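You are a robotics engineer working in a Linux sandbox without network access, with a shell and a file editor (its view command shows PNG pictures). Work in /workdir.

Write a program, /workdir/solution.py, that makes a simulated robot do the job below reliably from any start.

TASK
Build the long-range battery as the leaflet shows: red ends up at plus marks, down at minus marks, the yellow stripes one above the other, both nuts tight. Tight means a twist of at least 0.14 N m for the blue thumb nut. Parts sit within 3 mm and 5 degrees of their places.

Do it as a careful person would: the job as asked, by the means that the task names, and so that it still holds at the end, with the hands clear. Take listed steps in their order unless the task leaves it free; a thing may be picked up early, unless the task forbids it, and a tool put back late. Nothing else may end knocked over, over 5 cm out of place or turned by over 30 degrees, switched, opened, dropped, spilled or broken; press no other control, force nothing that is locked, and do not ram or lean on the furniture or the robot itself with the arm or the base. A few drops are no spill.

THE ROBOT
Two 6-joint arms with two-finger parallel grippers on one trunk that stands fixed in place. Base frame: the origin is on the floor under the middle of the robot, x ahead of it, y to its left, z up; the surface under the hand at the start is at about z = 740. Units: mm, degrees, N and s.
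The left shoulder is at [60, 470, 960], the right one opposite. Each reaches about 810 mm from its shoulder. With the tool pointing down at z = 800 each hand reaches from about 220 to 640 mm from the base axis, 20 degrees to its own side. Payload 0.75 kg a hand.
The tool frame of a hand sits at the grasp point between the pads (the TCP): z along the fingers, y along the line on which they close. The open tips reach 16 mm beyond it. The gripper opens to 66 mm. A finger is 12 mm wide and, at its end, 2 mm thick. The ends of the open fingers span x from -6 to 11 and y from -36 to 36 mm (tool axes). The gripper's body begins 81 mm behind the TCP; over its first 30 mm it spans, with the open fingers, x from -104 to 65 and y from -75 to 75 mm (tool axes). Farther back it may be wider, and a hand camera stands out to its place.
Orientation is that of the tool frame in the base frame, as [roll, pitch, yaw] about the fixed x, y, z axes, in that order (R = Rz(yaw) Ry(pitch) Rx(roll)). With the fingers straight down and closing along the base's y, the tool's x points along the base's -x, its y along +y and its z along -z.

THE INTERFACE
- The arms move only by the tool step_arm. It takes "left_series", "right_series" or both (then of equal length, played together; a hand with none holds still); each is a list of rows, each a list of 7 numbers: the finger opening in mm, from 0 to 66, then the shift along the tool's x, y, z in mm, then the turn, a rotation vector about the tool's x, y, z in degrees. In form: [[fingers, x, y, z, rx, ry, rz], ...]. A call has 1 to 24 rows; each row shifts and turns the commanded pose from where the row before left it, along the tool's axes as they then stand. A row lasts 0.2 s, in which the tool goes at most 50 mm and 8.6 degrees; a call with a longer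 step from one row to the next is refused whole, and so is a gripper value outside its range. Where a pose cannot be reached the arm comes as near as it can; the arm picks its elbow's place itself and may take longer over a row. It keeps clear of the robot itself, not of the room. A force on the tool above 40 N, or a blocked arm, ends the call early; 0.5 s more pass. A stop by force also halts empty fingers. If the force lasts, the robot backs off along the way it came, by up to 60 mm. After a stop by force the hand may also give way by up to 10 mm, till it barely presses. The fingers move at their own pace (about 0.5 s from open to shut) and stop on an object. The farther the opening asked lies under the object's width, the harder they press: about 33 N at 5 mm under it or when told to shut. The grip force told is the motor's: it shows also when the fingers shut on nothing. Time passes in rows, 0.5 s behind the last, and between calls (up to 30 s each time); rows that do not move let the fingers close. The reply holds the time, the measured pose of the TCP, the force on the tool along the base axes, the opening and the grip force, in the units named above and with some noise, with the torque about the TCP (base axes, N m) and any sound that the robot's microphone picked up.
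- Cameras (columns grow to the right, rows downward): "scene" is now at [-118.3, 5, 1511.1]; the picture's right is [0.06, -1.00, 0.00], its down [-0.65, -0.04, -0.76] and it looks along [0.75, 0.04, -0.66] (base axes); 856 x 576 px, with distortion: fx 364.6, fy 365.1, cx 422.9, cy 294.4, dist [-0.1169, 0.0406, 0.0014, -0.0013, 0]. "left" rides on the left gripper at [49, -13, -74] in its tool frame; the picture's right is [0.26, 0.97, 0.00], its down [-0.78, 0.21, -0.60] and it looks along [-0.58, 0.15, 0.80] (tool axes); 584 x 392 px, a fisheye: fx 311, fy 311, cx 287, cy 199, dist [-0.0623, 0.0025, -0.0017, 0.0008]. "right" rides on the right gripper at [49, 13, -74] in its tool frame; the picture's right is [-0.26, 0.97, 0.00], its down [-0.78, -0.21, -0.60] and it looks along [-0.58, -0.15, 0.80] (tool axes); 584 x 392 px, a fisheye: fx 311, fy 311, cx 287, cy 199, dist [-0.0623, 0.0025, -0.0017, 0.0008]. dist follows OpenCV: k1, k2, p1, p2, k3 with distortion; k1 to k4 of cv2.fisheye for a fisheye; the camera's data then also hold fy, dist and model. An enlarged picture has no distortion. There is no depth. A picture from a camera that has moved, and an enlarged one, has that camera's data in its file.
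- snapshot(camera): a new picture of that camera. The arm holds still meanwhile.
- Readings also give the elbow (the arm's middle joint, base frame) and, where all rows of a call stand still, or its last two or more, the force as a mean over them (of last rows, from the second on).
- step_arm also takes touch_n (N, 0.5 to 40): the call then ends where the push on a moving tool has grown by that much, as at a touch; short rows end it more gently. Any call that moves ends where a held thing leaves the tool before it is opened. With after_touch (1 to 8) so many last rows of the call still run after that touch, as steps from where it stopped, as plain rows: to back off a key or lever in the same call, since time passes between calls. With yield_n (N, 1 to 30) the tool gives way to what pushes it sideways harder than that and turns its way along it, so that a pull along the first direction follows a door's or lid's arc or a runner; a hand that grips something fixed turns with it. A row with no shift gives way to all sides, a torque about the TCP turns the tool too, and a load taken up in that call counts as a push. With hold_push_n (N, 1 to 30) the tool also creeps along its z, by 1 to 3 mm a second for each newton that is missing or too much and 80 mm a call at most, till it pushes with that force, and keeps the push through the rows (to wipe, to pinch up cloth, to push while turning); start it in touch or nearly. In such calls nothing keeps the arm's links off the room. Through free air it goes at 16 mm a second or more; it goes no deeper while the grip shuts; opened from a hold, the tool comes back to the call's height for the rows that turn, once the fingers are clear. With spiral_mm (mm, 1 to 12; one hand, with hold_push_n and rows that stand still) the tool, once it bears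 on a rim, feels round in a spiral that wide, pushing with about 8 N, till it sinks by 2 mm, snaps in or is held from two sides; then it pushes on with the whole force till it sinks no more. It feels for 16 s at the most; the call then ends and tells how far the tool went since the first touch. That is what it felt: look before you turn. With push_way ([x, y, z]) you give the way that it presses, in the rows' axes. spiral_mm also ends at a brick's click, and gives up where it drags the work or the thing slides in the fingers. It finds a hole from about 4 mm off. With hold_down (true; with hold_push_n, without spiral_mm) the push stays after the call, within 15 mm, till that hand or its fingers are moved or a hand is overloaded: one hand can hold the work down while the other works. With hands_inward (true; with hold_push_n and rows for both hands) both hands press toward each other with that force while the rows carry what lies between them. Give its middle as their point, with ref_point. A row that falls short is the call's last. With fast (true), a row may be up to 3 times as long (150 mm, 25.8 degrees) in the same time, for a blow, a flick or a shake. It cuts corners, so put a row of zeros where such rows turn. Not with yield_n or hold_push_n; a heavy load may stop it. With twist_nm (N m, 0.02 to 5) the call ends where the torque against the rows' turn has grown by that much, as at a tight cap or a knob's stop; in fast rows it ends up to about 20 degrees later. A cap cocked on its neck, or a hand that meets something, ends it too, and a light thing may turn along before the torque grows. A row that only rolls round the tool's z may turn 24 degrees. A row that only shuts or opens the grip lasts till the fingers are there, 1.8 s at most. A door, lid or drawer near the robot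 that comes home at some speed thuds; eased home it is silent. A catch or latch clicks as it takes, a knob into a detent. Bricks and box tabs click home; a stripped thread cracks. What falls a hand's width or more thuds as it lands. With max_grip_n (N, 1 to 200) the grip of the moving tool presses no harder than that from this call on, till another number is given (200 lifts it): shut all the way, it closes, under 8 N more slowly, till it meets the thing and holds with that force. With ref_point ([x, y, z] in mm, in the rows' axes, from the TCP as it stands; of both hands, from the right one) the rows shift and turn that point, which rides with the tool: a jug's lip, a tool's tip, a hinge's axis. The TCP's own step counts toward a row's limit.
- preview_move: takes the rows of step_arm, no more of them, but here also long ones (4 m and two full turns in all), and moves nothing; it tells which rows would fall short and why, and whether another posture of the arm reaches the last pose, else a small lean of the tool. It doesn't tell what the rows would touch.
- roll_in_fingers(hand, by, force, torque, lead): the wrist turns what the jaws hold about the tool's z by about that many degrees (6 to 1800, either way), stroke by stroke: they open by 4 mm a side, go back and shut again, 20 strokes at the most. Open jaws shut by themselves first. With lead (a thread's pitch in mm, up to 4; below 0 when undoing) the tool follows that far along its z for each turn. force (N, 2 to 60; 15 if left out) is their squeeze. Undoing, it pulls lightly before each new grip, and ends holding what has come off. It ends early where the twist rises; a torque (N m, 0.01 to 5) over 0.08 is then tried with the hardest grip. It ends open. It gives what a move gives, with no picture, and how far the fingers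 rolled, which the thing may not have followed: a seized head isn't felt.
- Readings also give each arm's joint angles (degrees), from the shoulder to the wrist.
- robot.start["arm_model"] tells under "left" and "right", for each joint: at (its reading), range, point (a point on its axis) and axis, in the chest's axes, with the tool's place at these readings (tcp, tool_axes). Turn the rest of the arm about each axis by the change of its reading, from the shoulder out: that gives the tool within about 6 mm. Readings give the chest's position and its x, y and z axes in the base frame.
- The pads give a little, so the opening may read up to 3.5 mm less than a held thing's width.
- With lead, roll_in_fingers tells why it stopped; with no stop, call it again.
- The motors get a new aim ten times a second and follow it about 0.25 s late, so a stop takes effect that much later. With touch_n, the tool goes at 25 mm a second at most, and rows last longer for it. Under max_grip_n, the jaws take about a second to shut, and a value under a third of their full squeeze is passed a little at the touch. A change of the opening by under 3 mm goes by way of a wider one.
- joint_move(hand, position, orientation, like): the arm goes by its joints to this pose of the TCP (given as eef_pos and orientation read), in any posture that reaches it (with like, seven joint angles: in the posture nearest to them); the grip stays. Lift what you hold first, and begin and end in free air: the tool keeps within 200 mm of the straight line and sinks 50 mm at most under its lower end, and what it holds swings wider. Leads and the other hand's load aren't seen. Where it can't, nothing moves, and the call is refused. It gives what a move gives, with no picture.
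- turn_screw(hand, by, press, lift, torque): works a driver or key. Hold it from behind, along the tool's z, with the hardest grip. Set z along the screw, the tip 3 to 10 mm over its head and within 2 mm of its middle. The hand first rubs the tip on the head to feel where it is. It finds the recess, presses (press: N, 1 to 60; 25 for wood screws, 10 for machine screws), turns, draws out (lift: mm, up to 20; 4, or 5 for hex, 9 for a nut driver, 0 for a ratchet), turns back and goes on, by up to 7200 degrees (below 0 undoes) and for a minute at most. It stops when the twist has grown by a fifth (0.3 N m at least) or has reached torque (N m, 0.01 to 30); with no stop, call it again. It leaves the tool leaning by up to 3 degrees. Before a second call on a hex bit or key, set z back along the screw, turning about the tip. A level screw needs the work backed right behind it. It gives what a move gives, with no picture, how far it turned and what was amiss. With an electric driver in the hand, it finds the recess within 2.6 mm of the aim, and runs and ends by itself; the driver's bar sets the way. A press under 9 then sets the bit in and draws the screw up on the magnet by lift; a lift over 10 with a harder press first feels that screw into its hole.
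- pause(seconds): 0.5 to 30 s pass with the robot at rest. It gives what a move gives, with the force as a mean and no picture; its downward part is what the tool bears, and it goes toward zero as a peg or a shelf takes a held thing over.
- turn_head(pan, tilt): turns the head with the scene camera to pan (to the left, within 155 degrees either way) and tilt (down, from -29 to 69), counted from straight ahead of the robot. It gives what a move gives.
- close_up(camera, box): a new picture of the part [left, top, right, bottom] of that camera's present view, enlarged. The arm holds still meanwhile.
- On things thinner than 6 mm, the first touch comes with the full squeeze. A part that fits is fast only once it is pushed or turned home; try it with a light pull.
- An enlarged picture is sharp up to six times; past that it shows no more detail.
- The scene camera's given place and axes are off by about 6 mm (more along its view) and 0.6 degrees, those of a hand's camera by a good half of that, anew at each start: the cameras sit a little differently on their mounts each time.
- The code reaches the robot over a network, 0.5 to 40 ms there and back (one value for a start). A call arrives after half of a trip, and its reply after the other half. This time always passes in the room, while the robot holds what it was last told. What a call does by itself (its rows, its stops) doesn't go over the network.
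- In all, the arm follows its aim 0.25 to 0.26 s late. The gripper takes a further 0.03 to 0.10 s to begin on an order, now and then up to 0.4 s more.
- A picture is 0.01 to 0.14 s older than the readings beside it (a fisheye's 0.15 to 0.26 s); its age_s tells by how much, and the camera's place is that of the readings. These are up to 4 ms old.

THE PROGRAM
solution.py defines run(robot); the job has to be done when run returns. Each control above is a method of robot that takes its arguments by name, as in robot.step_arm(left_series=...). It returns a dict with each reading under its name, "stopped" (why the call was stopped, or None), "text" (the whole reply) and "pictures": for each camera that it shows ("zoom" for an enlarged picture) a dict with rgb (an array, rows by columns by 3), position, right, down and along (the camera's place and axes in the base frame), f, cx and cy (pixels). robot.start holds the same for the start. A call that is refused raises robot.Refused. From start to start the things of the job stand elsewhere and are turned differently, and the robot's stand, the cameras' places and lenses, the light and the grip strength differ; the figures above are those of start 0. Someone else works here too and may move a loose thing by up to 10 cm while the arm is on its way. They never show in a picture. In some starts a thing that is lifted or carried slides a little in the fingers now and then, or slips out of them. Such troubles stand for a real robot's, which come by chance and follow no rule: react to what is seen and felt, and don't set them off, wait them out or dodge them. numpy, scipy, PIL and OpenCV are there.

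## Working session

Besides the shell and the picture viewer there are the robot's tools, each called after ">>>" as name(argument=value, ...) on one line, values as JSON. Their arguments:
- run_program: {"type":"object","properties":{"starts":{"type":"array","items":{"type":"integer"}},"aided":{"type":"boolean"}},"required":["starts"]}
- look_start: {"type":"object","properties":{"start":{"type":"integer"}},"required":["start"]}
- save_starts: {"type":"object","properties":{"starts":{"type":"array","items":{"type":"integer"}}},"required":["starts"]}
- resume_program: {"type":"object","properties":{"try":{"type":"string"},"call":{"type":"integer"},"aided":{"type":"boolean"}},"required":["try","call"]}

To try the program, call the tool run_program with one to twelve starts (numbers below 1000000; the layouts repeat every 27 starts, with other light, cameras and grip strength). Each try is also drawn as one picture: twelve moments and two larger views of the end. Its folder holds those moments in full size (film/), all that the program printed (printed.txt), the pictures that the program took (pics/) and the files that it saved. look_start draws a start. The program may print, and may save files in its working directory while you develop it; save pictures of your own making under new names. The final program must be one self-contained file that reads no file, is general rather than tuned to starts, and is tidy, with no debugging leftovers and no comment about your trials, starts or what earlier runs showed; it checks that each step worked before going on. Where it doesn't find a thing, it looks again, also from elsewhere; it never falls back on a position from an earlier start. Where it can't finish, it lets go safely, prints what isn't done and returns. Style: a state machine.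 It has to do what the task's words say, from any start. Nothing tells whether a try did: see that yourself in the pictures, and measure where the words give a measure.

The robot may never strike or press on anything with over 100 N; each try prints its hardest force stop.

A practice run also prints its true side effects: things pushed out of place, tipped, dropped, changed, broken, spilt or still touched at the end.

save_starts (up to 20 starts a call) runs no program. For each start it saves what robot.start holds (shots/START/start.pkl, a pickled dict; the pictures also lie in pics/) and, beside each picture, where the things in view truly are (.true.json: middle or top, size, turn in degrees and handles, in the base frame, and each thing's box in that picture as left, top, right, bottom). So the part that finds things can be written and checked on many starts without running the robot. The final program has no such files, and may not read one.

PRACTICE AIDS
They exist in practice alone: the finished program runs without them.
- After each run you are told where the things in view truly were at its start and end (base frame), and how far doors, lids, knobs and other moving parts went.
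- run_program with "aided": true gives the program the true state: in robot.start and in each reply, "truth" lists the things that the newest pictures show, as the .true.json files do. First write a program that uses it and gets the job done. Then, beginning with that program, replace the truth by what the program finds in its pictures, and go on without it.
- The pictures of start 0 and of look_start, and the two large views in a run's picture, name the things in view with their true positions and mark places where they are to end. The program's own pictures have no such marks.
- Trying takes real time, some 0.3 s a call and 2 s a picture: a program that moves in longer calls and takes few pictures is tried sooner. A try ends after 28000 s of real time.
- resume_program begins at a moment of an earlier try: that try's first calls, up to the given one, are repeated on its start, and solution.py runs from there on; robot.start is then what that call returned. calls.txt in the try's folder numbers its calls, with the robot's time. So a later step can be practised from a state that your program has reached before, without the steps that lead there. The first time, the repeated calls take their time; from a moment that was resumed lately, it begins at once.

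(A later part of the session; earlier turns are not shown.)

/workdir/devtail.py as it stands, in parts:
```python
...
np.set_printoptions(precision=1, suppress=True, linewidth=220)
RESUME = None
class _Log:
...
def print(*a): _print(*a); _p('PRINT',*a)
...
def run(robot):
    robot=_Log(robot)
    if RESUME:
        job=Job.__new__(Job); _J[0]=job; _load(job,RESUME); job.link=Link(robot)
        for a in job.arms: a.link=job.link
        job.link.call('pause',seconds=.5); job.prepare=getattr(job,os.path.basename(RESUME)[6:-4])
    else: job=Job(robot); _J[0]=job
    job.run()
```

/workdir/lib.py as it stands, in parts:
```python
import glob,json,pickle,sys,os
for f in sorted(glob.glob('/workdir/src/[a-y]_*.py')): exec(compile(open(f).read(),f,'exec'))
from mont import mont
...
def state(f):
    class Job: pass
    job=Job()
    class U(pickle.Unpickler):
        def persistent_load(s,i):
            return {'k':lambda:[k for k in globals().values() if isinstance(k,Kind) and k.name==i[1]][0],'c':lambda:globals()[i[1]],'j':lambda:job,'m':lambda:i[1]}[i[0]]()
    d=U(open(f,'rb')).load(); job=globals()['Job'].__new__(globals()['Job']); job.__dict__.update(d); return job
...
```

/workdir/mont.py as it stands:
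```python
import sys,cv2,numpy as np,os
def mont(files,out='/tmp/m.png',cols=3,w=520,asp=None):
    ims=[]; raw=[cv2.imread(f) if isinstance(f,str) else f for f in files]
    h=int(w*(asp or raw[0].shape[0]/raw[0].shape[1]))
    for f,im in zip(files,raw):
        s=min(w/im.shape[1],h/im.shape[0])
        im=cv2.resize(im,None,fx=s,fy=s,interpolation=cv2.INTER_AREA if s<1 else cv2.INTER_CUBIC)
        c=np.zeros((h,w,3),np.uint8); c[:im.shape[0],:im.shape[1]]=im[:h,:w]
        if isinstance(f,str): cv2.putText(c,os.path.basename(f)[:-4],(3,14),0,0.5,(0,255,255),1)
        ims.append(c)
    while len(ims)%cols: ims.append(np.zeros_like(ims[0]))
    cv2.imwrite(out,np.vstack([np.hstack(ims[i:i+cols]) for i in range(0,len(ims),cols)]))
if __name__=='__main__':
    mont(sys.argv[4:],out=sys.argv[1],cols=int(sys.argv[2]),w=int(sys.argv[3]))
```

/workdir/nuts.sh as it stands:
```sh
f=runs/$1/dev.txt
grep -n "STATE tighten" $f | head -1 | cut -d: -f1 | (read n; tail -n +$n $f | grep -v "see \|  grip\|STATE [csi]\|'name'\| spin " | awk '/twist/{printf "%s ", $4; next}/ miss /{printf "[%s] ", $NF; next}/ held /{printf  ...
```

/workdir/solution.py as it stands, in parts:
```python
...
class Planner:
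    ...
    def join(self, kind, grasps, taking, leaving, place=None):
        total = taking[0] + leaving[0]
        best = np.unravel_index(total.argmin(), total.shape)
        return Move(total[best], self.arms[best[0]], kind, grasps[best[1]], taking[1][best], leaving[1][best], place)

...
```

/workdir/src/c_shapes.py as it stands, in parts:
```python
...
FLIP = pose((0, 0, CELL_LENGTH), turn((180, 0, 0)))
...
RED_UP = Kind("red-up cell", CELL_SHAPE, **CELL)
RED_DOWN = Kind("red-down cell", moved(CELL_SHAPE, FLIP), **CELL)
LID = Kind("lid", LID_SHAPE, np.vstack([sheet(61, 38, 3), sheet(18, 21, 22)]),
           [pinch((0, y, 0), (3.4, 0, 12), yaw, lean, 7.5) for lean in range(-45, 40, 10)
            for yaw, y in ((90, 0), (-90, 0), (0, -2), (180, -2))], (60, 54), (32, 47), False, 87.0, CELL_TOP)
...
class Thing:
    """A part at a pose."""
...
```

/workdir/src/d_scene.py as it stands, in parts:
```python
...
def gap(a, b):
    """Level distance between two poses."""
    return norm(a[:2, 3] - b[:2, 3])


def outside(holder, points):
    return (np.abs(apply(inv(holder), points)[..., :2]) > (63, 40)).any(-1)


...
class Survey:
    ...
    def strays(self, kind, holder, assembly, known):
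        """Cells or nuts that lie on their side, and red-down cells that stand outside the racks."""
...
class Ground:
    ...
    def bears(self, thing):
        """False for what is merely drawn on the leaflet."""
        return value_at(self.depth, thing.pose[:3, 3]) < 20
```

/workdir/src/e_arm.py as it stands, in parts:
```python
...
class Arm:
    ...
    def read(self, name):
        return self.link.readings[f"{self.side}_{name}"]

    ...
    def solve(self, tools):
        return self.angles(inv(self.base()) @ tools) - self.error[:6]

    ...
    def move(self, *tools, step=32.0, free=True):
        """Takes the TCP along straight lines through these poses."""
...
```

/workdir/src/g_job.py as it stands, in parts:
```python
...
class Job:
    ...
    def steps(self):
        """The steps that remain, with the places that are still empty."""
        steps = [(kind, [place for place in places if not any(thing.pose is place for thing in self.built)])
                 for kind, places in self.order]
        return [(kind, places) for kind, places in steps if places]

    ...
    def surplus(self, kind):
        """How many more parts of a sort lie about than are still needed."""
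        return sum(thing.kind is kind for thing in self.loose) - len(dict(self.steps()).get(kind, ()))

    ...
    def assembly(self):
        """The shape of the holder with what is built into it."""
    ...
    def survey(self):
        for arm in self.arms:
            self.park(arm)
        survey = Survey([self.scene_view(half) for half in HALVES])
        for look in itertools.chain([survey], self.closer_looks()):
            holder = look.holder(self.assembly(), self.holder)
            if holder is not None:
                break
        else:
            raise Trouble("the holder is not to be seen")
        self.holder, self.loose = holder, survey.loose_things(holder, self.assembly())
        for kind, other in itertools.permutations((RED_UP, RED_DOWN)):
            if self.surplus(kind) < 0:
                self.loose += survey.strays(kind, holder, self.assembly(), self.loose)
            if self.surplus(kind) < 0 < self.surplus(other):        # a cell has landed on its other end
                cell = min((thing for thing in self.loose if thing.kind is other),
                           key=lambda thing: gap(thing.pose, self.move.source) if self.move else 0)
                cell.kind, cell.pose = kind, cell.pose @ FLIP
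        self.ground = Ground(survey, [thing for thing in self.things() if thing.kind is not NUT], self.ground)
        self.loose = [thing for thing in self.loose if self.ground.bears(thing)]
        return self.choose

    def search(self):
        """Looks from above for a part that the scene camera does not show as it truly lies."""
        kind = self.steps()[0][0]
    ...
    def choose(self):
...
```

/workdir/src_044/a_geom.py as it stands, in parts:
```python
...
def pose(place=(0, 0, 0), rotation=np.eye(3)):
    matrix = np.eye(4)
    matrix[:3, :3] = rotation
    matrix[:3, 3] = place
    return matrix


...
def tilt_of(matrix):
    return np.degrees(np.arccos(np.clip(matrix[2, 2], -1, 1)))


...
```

```bash
cd /workdir; python3 - <<'E'
def sub(f,a,b):
    s=open(f).read(); assert s.count(a)==1,(f,a,s.count(a)); open(f,'w').write(s.replace(a,b))
f='src/g_job.py'
sub(f,'''        for kind, other in itertools.permutations((RED_UP, RED_DOWN)):
            if self.surplus(kind) < 0:
                self.loose += survey.strays(kind, holder, self.assembly(), self.loose)
            if self.surplus(kind) < 0 < self.surplus(other):        # a cell has landed on its other end
                cell = min((thing for thing in self.loose if thing.kind is other),
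                           key=lambda thing: gap(thing.pose, self.move.source) if self.move else 0)
                cell.kind, cell.pose = kind, cell.pose @ FLIP
''','''        for kind in (RED_UP, RED_DOWN):
            if self.surplus(kind) < 0:
                self.loose += survey.strays(kind, holder, self.assembly(), self.loose)
''')
sub(f,'''        self.loose = [thing for thing in self.loose if self.ground.bears(thing)]
''','''        self.loose = [thing for thing in self.loose if self.ground.bears(thing)]
        if self.surplus(RED_DOWN) < 0 < self.surplus(RED_UP):       # a cell has landed on its other end
            cell = next(thing for thing in self.loose if thing.kind is RED_UP)
            cell.kind, cell.pose = RED_DOWN, cell.pose @ FLIP
''')
E
grep -n "^#2[3-6][0-9] " runs/044_start8/dev.txt | cut -c1-250 | grep -v " see "
cat > t32.py <<'E'
from lib import *
import time
j=state(sorted(glob.glob('runs/044_start8/s02[56]*_choose.pkl'))[0]); j.missed=[]
print([(t.kind.name,t.pose[:3,3],tilt_of(t.pose)) for t in j.loose])
j.loose=[t for t in j.loose if not(t.kind is RED_DOWN and not outside(j.holder,t.pose[:3,3]))]
print(j.surplus(RED_UP),j.surplus(RED_DOWN))
c=next(t for t in j.loose if t.kind is RED_UP); c.kind,c.pose=RED_DOWN,c.pose@FLIP
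for k in range(6):
    t=time.time(); r=j.choose(); m=j.move
    print(r.__name__,m.kind.name,m.arm.side,round(m.cost),m.source[:3,3],tilt_of(m.source).round(),m.target[:3,3],tilt_of(m.target).round(),m.place is not None,m.arm.solve(m.source@m.grasp).round(),m.arm.solve(m.target@m.grasp).round(),round(time.time()-t,1))
    j.loose=[t for t in j.loose if t.kind is not m.kind or gap(t.pose,m.source)>5]
    if m.place is not None:
        j.built.append(Thing(m.kind,m.place))
        if j.steps()[0][0] is LID: break
    else: j.loose.append(Thing(m.kind,m.target))
E
python3 t32.py
```

```text
113:#231 t336   grip 19.9 at [402.4  -8.2 814.8]
114:#232 t338 STATE carry right
115:#233 t338 !! step_arm stopped in row 2 (right hand): the held thing left the tool; the commanded pose is now the 
116:#233 t339 PRINT carry: stopped in row 2 (right hand): the held thing left the tool; the commanded pose is now the measured one
117:#233 t339 STATE recover right
118:#235 t342 STATE survey right
119:#240 t349   holder [299.1 -16.9] 90 [('rack', 463, 181), ('rack', 415, -48), ('lid', 335, 498), ('red-d', 452, 141), ('red-d', 429, -88), ('red-d', 402, -8), ('nut', 458, -334), ('nut', 681, -186)]
120:#240 t349 STATE choose right
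121:#240 t349   move red-down cell right c3 [429.4 -88.1 745. ] [47. 56. 56. -3. 68. -1.] -> [321.2 -41.8 745. ] [ 60.  51.  67.  -2.  63. -30.] [-25. -22.]
122:#240 t349 STATE fetch right
125:#249 t363   grip 19.9 at [431.2 -86.1 815.5]
126:#250 t365 STATE carry right
127:#252 t366 !! step_arm stopped in row 2 (right hand): the held thing left the tool; the commanded pose is now the 
128:#252 t367 PRINT carry: stopped in row 2 (right hand): the held thing left the tool; the commanded pose is now the measured one
129:#252 t367 STATE recover right
130:#254 t370 STATE survey right
131:#259 t376   holder [299.1 -16.9] 90 [('rack', 414, -50), ('rack', 463, 181), ('lid', 335, 498), ('red-d', 402, -9), ('red-d', 452, 141), ('red-u', 454, -139), ('nut', 457, -334), ('nut', 681, -186)]
132:#259 t376 STATE choose right
133:#259 t376   move red-down cell left c2 [451.9 140.8 745. ] [-40.  52.  64.  -1.  64. -53.] -> [321.    8.2 745. ] [-61.  56.  56.  -1.  67.  29.] [ 25. -22.]
134:#259 t376 STATE fetch left
137:#268 t390   grip 19.9 at [453.  140.7 815.4]
138:#269 t392 STATE carry left
[('rack', array([413.64, -49.88, 740.  ]), np.float64(0.0038813228884790794)), ('rack', array([462.62, 181.03, 740.  ]), np.float64(0.003074878558955852)), ('lid', array([334.76, 498.26, 740.  ]), np.float64(0.007997197716507688)), ('red-down cell', array([402.02,  -9.25, 745.  ]), np.float64(0.00452840495797267)), ('red-down cell', array([451.94, 140.82, 745.  ]), np.float64(0.0032093441082174452)), ('red-up cell', array([ 453.53, -138.8 ,  740.  ]), np.float64(0.0019312880741965154)), ('nut', array([ 457.48, -333.81,  740.  ]), np.float64(0.0001863614017231902)), ('nut', array([ 681.07, -186.22,  740.  ]), np.float64(0.00021706344943430564))]
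1 -1
fetch red-down cell left 4 [451.94 140.82 745.  ] 0.0 [321.05   8.18 744.97] 0.0 True [-38.  48.  71.  -7.  54.  41.] [ -62.   61.   47.    3.   79. -153.] 0.1
fetch red-down cell right 4 [402.02  -9.25 745.  ] 0.0 [277.13 -16.96 745.01] 0.0 True [55. 60. 50. -3. 63.  8.] [ 64.  47.  75.   2.  52. -28.] 0.1
fetch red-down cell right 156 [ 453.53 -138.8   810.  ] 180.0 [ 350.  -265.   750.5] 90.0 False [  23.   72.   48.   46.   89. -125.] [ 47.  49.  94. -29.  67. -26.] 1.2
fetch red-down cell right 31 [ 350.  -265.   750.5] 90.0 [321.21 -41.82 745.02] 0.0 True [  6.  36. 123.  63.  37.  38.] [  39.   52.   86.   69.   61. -129.] 0.0
```

```bash
cd /workdir; cat > build.py <<'E'
import glob,sys,os
s=''.join(open(f).read() for f in sorted(glob.glob('/workdir/src/[a-y]_*.py')))
if len(sys.argv)>1:
    t=open('/workdir/devtail.py').read()
    if len(sys.argv)>2 and sys.argv[2]!='-':
        from t19 import log
        d={}
        for p in sys.argv[2].split(','):
            n=int(os.path.basename(p)[1:5]); L=log(p.split('/')[1])
            d[[r['t'] for k,nm,kw,r in L if k<=n and 't' in r][-1]]='/workdir/'+p
        t=t.replace('RESUME = None','RESUME = %r'%d)
    s+=t
    if len(sys.argv)>3: s+=open(sys.argv[3]).read()
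open('/workdir/solution.py','w').write(s); compile(s,'solution.py','exec'); print(len(s.splitlines()),'lines')
E
python3 - <<'E'
s=open('/workdir/devtail.py').read()
s=s.replace("""    robot=_Log(robot)
    if RESUME:
""","""    global RESUME
    robot=_Log(robot)
    if RESUME:
        RESUME=RESUME[min(RESUME,key=lambda t:abs(t-robot.start['t']))]
""")
open('/workdir/devtail.py','w').write(s)
E
python3 build.py dev runs/044_start8/s0254_survey.pkl,runs/044_start7/s0363_review.pkl; grep -n "^RESUME" solution.py
```

```text
1910 lines
1828:RESUME = {369.6: '/workdir/runs/044_start8/s0254_survey.pkl', 508.9: '/workdir/runs/044_start7/s0363_review.pkl'}
```

>>> resume_program(try="044_start8", call=254)

```text
start 8: the program ran to its end; ended at 1362 s after 769 calls; force stops 0; side effects: none; picture: runs/045_start8/film.png
truly, at the start (base frame, mm): cell holder middle [616.0, 139.0, 784.0], turned 130.0 degrees; teal cell middle [539.0, -209.0, 775.0], turned -26.0 degrees; teal cell middle [424.0, -90.0, 780.0], turned -72.0 degrees; teal cell middle [556.0, 4.0, 775.0], turned 98.0 degrees; teal cell middle [397.0, -11.0, 780.0], turned -72.0 degrees; teal cell middle [270.0, 340.0, 775.0], turned 42.0 degrees; teal cell middle [447.0, 138.0, 780.0], turned -106.0 degrees; contact lid middle [331.0, 495.0, 751.0], turned 175.0 degrees; blue thumb nut middle [676.0, -189.0, 747.0], turned -64.0 degrees; blue thumb nut middle [451.0, -336.0, 747.0], turned 22.0 degrees; cell rack middle [458.0, 178.0, 750.0], turned -106.0 degrees; cell rack middle [411.0, -51.0, 750.0], turned -72.0 degrees
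truly, at the end (base frame, mm): cell holder middle [284.0, -45.0, 784.0], turned 31.0 degrees; teal cell middle [251.0, -39.0, 779.0], turned -10.0 degrees; teal cell middle [274.0, -77.0, 779.0], turned 95.0 degrees; teal cell middle [295.0, -64.0, 779.0], turned -50.0 degrees; teal cell middle [272.0, -27.0, 779.0], turned -105.0 degrees; teal cell middle [294.0, -14.0, 779.0], turned -88.0 degrees; teal cell middle [317.0, -51.0, 779.0], turned -1.0 degrees; contact lid middle [284.0, -45.0, 825.0], turned 31.0 degrees; blue thumb nut middle [321.0, -12.0, 827.0], turned 122.0 degrees; blue thumb nut middle [237.0, -63.0, 827.0], turned 164.0 degrees; flight stack plate middle [403.0, -698.0, 751.0], turned -87.0 degrees; blue motor arm middle [405.0, -781.0, 760.0], turned 4.0 degrees; cell rack middle [458.0, 178.0, 750.0], turned -107.0 degrees; red motor arm middle [400.0, -853.0, 760.0], turned 2.0 degrees
red-down cell built in
red-down cell built in
red-down cell built in
carry: stopped in row 2 (left hand): the held thing left the tool; the commanded pose is now the measured one
lid built in
nut built in
nut run down by 2049 degrees
nut built in
nut run down by 2049 degrees
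nut tightened with up to 0.21 N m
nut tightened with up to 0.15 N m
the battery is built
```

>>> resume_program(try="044_start7", call=363)

```text
start 7: the program ran to its end; ended at 1173 s after 525 calls; force stops 0; side effects: none; picture: runs/046_start7/film.png
truly, at the start (base frame, mm): cell holder middle [292.0, 150.0, 784.0], turned -104.0 degrees; teal cell middle [396.0, 73.0, 775.0], turned -20.0 degrees; teal cell middle [484.0, -142.0, 780.0], turned -74.0 degrees; teal cell middle [466.0, 266.0, 775.0], turned 78.0 degrees; teal cell middle [461.0, -61.0, 780.0], turned -74.0 degrees; teal cell middle [562.0, -31.0, 775.0], turned 22.0 degrees; teal cell middle [389.0, 181.0, 780.0], turned -99.0 degrees; contact lid middle [516.0, 389.0, 751.0], turned 13.0 degrees; blue thumb nut middle [587.0, -301.0, 747.0], turned -60.0 degrees; blue thumb nut middle [401.0, -278.0, 747.0], turned 20.0 degrees; cell rack middle [395.0, 222.0, 750.0], turned -99.0 degrees; cell rack middle [473.0, -102.0, 750.0], turned -74.0 degrees
truly, at the end (base frame, mm): cell holder middle [317.0, -45.0, 784.0], turned 6.0 degrees; teal cell middle [289.0, -26.0, 779.0], turned -103.0 degrees; teal cell middle [294.0, -70.0, 779.0], turned -98.0 degrees; teal cell middle [339.0, -21.0, 779.0], turned -95.0 degrees; teal cell middle [344.0, -65.0, 779.0], turned -115.0 degrees; teal cell middle [319.0, -67.0, 779.0], turned 45.0 degrees; teal cell middle [314.0, -24.0, 779.0], turned 127.0 degrees; contact lid middle [316.0, -45.0, 825.0], turned 7.0 degrees; blue thumb nut middle [267.0, -42.0, 827.0], turned -74.0 degrees; blue thumb nut middle [364.0, -31.0, 827.0], turned 140.0 degrees; flight stack plate middle [403.0, -698.0, 751.0],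 turned -87.0 degrees; cell rack middle [395.0, 222.0, 750.0], turned -99.0 degrees; blue motor arm middle [405.0, -781.0, 760.0], turned 4.0 degrees
the lid is not in its place
lid built in
nut built in
nut run down by 2049 degrees
nut built in
nut run down by 2049 degrees
nut tightened with up to 0.26 N m
nut tightened with up to 0.24 N m
the battery is built
```

```bash
cd /workdir; ls -l --time-style=full-iso runs/045_start8/solution.py runs/045_start8/o0[0-2]* runs/045_start8/film.png runs/046_start7/film.png runs/046_start7/o0[01]* | cut -c30-120; grep "move \|PRINT\|!!\|sight_load" runs/045_start8/dev.txt | cut -c1-200; bash nuts.sh 045_start8 900;  bash nuts.sh 046_start7 900; grep "find_on_top\|move " runs/046_start7/dev.txt | cut -c1-200; python3 mont.py /tmp/m.png 2 700 $(ls runs/045_start8/o*sight_holder.jpg | sed -n '13,16p')
```

```text
014 1970-01-01 00:00:00.000000000 +0000 runs/045_start8/film.png
791 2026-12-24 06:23:21.334545342 +0000 runs/045_start8/o010_sight.jpg
625 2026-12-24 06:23:25.378193924 +0000 runs/045_start8/o013_sight.jpg
549 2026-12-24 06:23:42.790099168 +0000 runs/045_start8/o022_sight_load.jpg
248 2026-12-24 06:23:45.847270645 +0000 runs/045_start8/o024_sight_holder.jpg
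992 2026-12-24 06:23:51.057589242 +0000 runs/045_start8/o027_sight_holder.jpg
011 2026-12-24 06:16:49.092919379 +0000 runs/045_start8/solution.py
242 1970-01-01 00:00:00.000000000 +0000 runs/046_start7/film.png
471 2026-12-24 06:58:05.531730645 +0000 runs/046_start7/o003_sight_holder.jpg
864 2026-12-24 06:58:09.781640705 +0000 runs/046_start7/o007_find_on_top.jpg
945 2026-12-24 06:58:14.637323768 +0000 runs/046_start7/o012_sight.jpg
665 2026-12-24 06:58:17.289450345 +0000 runs/046_start7/o015_sight.jpg
#6 t377   move red-down cell left c4 [452.  140.8 745. ] [-38.  48.  71.  -7.  54.  41.] -> [321.1   8.2 745. ] [ -62.   61.   47.    3.   79. -153.] [ 25. -22.]
#22 t404  see sight_load q0.91 n353 s6 [321.2   7.4 861.2] d [-0.4 -0.1 -2.8] [-0.   0.1 -0. ]
#35 t416  see sight_load q0.71 n351 s6 [320.6   8.8 766.5] d [ 0.  -0.3 -0. ] [-0.   0.3  0. ]
#56 t438 PRINT red-down cell built in
#62 t448   move red-down cell right c1 [402.   -9.3 745. ] [54. 60. 50. -1. 63. -9.] -> [277. -17. 745.] [ 64.  47.  75.   2.  52. -28.] [ 0. 22.]
#77 t470  see sight_load q0.84 n364 s6 [274.8 -16.  865.3] d [-0.3 -0.8 -0.3] [-0.4  0.3 -0. ]
#93 t486 PRINT red-down cell built in
#98 t493   move red-down cell right c152 [ 453.5 -138.8  810. ] [23. 72. 48. 46. 90. 55.] -> [ 375.3 -175.3  750.5] [ 57.  52.  87. -45.  59. 132.] None
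#113 t517  see sight_load q0.92 n310 s6 [ 376.  -174.8  843.2] d [ 0.7  0.3 -0.2] [ 0.4 -0.1 -0. ]
#123 t533   move red-down cell right c24 [ 378.4 -175.7  750.5] [22. 56. 78. 31. 66. 48.] -> [321.1 -41.7 745. ] [  39.   52.   86.   69.   61. -129.] [-25. -22.]
#139 t558  see sight_load q0.85 n292 s6 [321.7 -41.9 865.5] d [-0.3  0.1  0.1] [ 0.  -0.6 -0. ]
#158 t579 PRINT red-down cell built in
#164 t588   move lid left c3 [334.8 498.3 740. ] [  -5.   28.  127.   32.   29. -119.] -> [298.9 -16.6 815. ] [-69.  52.  60.  15.  63. -76.] [0. 0.]
#176 t605 !! step_arm stopped in row 2 (left hand): the held thing left the tool; the commanded pose is now the  
#176 t605 PRINT carry: stopped in row 2 (left hand): the held thing left the tool; the commanded pose is now the measured one
#180 t608   move lid left c6 [334.9 502.6 740. ] [  -4.   28.  127.   31.   29. -119.] -> [298.9 -16.6 815. ] [-69.  52.  60.  15.  63. -76.] [0. 0.]
#195 t629  see sight_load q0.81 n430 s6 [344.9 -15.2 863.2] d [-0.6  2.1 -0.2] [-0.  -0.3  0.1]
#213 t649 PRINT lid built in
#218 t656   move nut right c1 [ 457.6 -333.9  740. ] [20. 44. 93. -3. 43.  6.] -> [290.3 -65.3 821.2] [  61.   42.   78.   -2.   61. -163.] [-49.   9.]
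#234 t680  see sight_load q0.94 n150 s6 [290.3 -65.3 869.7] d [-1.1  0.5 -4.6] [-0.7  1.   0. ]
#252 t699 PRINT nut built in
#310 t813 PRINT nut run down by 2049 degrees
#317 t822   move nut right c21 [ 681.2 -186.3  740. ] [ 24.  71.  46.   6.  28. -11.] -> [ 500. -250.  740.] [  15.   68.   54.   28.   81. -130.] None
#332 t845  see sight_load q0.88 n149 s6 [ 499.6 -249.4  781.9] d [0.6 0.3 0.8] [0.1 1.6 0. ]
#343 t861   move nut right c1 [ 499.9 -252.1  740. ] [27. 54. 73. -3. 54. -2.] -> [289.1  27.2 821.1] [  66.   57.   49.   -2.   74. -154.] [49.  9.]
#359 t885  see sight_load q0.91 n161 s6 [286.5  28.2 877.5] d [-2.3  0.9 -0.6] [-0.4  0.2  0. ]
#379 t905 PRINT nut built in
#422 t1003 PRINT nut run down by 2049 degrees
#609 t1191 PRINT nut tightened with up to 0.21 N m
#755 t1339 PRINT nut tightened with up to 0.15 N m
#769 t1362 PRINT the battery is built
#422 t1003 STATE tighten right
0.09 0.08 0.08 0.07 0.09 0.09 0.09 0.09 [87.2] [87.2] 0.08 0.1 [85.9] [86.0] 0.19 0.14 (82.5) [82.8] [82.8] 0.1 (82.2) 0.13 [82.3] [82.3] 0.17 (81.7) 0.17 (81.6) [81.7] 0.15 (81.8) 0.16 (81.7) [81.8] [81.7] 0.19 (82.1) 0.15 (82.1) [82.2] 0.2 (82.6) 0.3 (82.9) [82.9] [82.9] [82.9] 0.23 (82.8) 0.26 (82.9) [83.2] [83.2] 0.25 (83.8) 0.25 (84.0) [83.8] [83.7] [83.7] 0.22 (82.6) 0.23 (82.7) [82.9] [82.9] 0.2 (83.0) 
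#609 t1191 PRINT nut tightened with up to 0.21 N m
#611 t1195 STATE reach_nut right
#617 t1203 STATE tighten right
0.06 0.05 0.13 0.07 0.07 0.09 0.09 0.12 [83.0] [83.1] 0.13 (81.8) 0.18 (79.7) [80.0] [80.0] [80.0] 0.23 (78.4) 0.19 (77.6) [77.8] 0.16 (71.9) 0.19 (68.8) [69.0] 0.16 (60.9) 0.19 (60.7) [60.7] 0.16 (57.0) 0.22 (57.0) [57.0] 0.15 (47.1) 0.18 (44.5) [44.2] [44.3] [44.3] 0.15 (40.1) 0.18 (39.6) [39.6] 0.18 (36.0) 0.13 (35.2) [35.2] 0.16 (31.2) 
#755 t1339 PRINT nut tightened with up to 0.15 N m
#762 t1348   holder [288.5 -42.6] 31 [('rack', 462, 181), ('rack', 413, -51)]
#769 t1362 PRINT the battery is built
#208 t857 STATE tighten right
0.01 0.09 0.0 0.03 0.07 0.06 0.06 0.1 [76.1] 0.09 0.12 (75.9) 0.14 (75.5) [75.6] 0.14 (74.8) 0.18 (74.6) 0.2 (65.4) [65.7] 0.19 (65.3) 0.15 (62.1) [62.1] [62.2] 0.2 (61.8) 0.19 (61.7) [61.8] 0.21 (61.2) 0.31 (48.3) [48.7] 0.15 (48.3) 0.21 (36.0) 0.22 (35.4) [35.8] [35.8] 0.17 (34.8) 0.18 (34.9) 0.2 (34.4) [34.8] 0.19 (34.2) 0.22 (32.9) 0.16 (32.1) [32.5] 0.13 (28.0) 0.28 (28.0) 0.22 (27.8) 
#351 t993 PRINT nut tightened with up to 0.26 N m
#353 t997 STATE reach_nut right
#359 t1005 STATE tighten right
0.04 0.07 0.06 0.05 0.08 0.08 0.02 0.06 [28.0] 0.21 (27.9) 0.22 (27.7) 0.22 (22.0) [22.4] 0.13 (22.5) 0.26 (22.4) 0.26 (22.0) [22.4] 0.22 (21.6) 0.24 (21.6) 0.18 (21.2) [21.6] [21.6] 0.3 (21.6) 0.24 (21.5) 0.16 (21.0) [21.5] 0.23 (21.5) 0.22 (21.6) 0.27 (15.1) [15.6] 0.2 (15.6) 0.16 (15.5) [15.5] 0.19 (15.5) 0.24 (15.5) [15.4] [15.4] 0.19 (15.5) 0.21 (15.5) 0.28 (7.0) [7.6] [7.6] 0.19 (7.6) 0.16 (7.6) 0.28 (6.8) 
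#511 t1148 PRINT nut tightened with up to 0.24 N m
#518 t1160   holder [317.3 -48.9] 7 [('rack', 394, 218), ('rack', 473, -107)]
#525 t1173 PRINT the battery is built
#7 t516  see find_on_top q0.72 n243 s40 [325.1 -67.5 822.8] d [ -3.7 -17.7   1.7] [-2.7  9.  45.6]
#7 t516   move lid left c11 [325.1 -67.5 822.8] [-65.  57.  50.   8.  60. -59.] -> [328.9 -49.8 815. ] [-66.  59.  47.  13.  67. -54.] [0. 0.]
#43 t559   move nut right c1 [ 404.7 -282.   740. ] [30. 42. 98. -2. 41.  0.] -> [333.2  -0.5 821. ] [  61.   58.   48.   -2.   75. -164.] [49.  9.]
#136 t719   move nut right c1 [ 592.4 -304.   740. ] [ 18.  68.  45.  -2.  68. -56.] -> [304.6 -97.2 821.1] [  58.   40.   82.   -2.   59. -153.] [-49.   9.]
```

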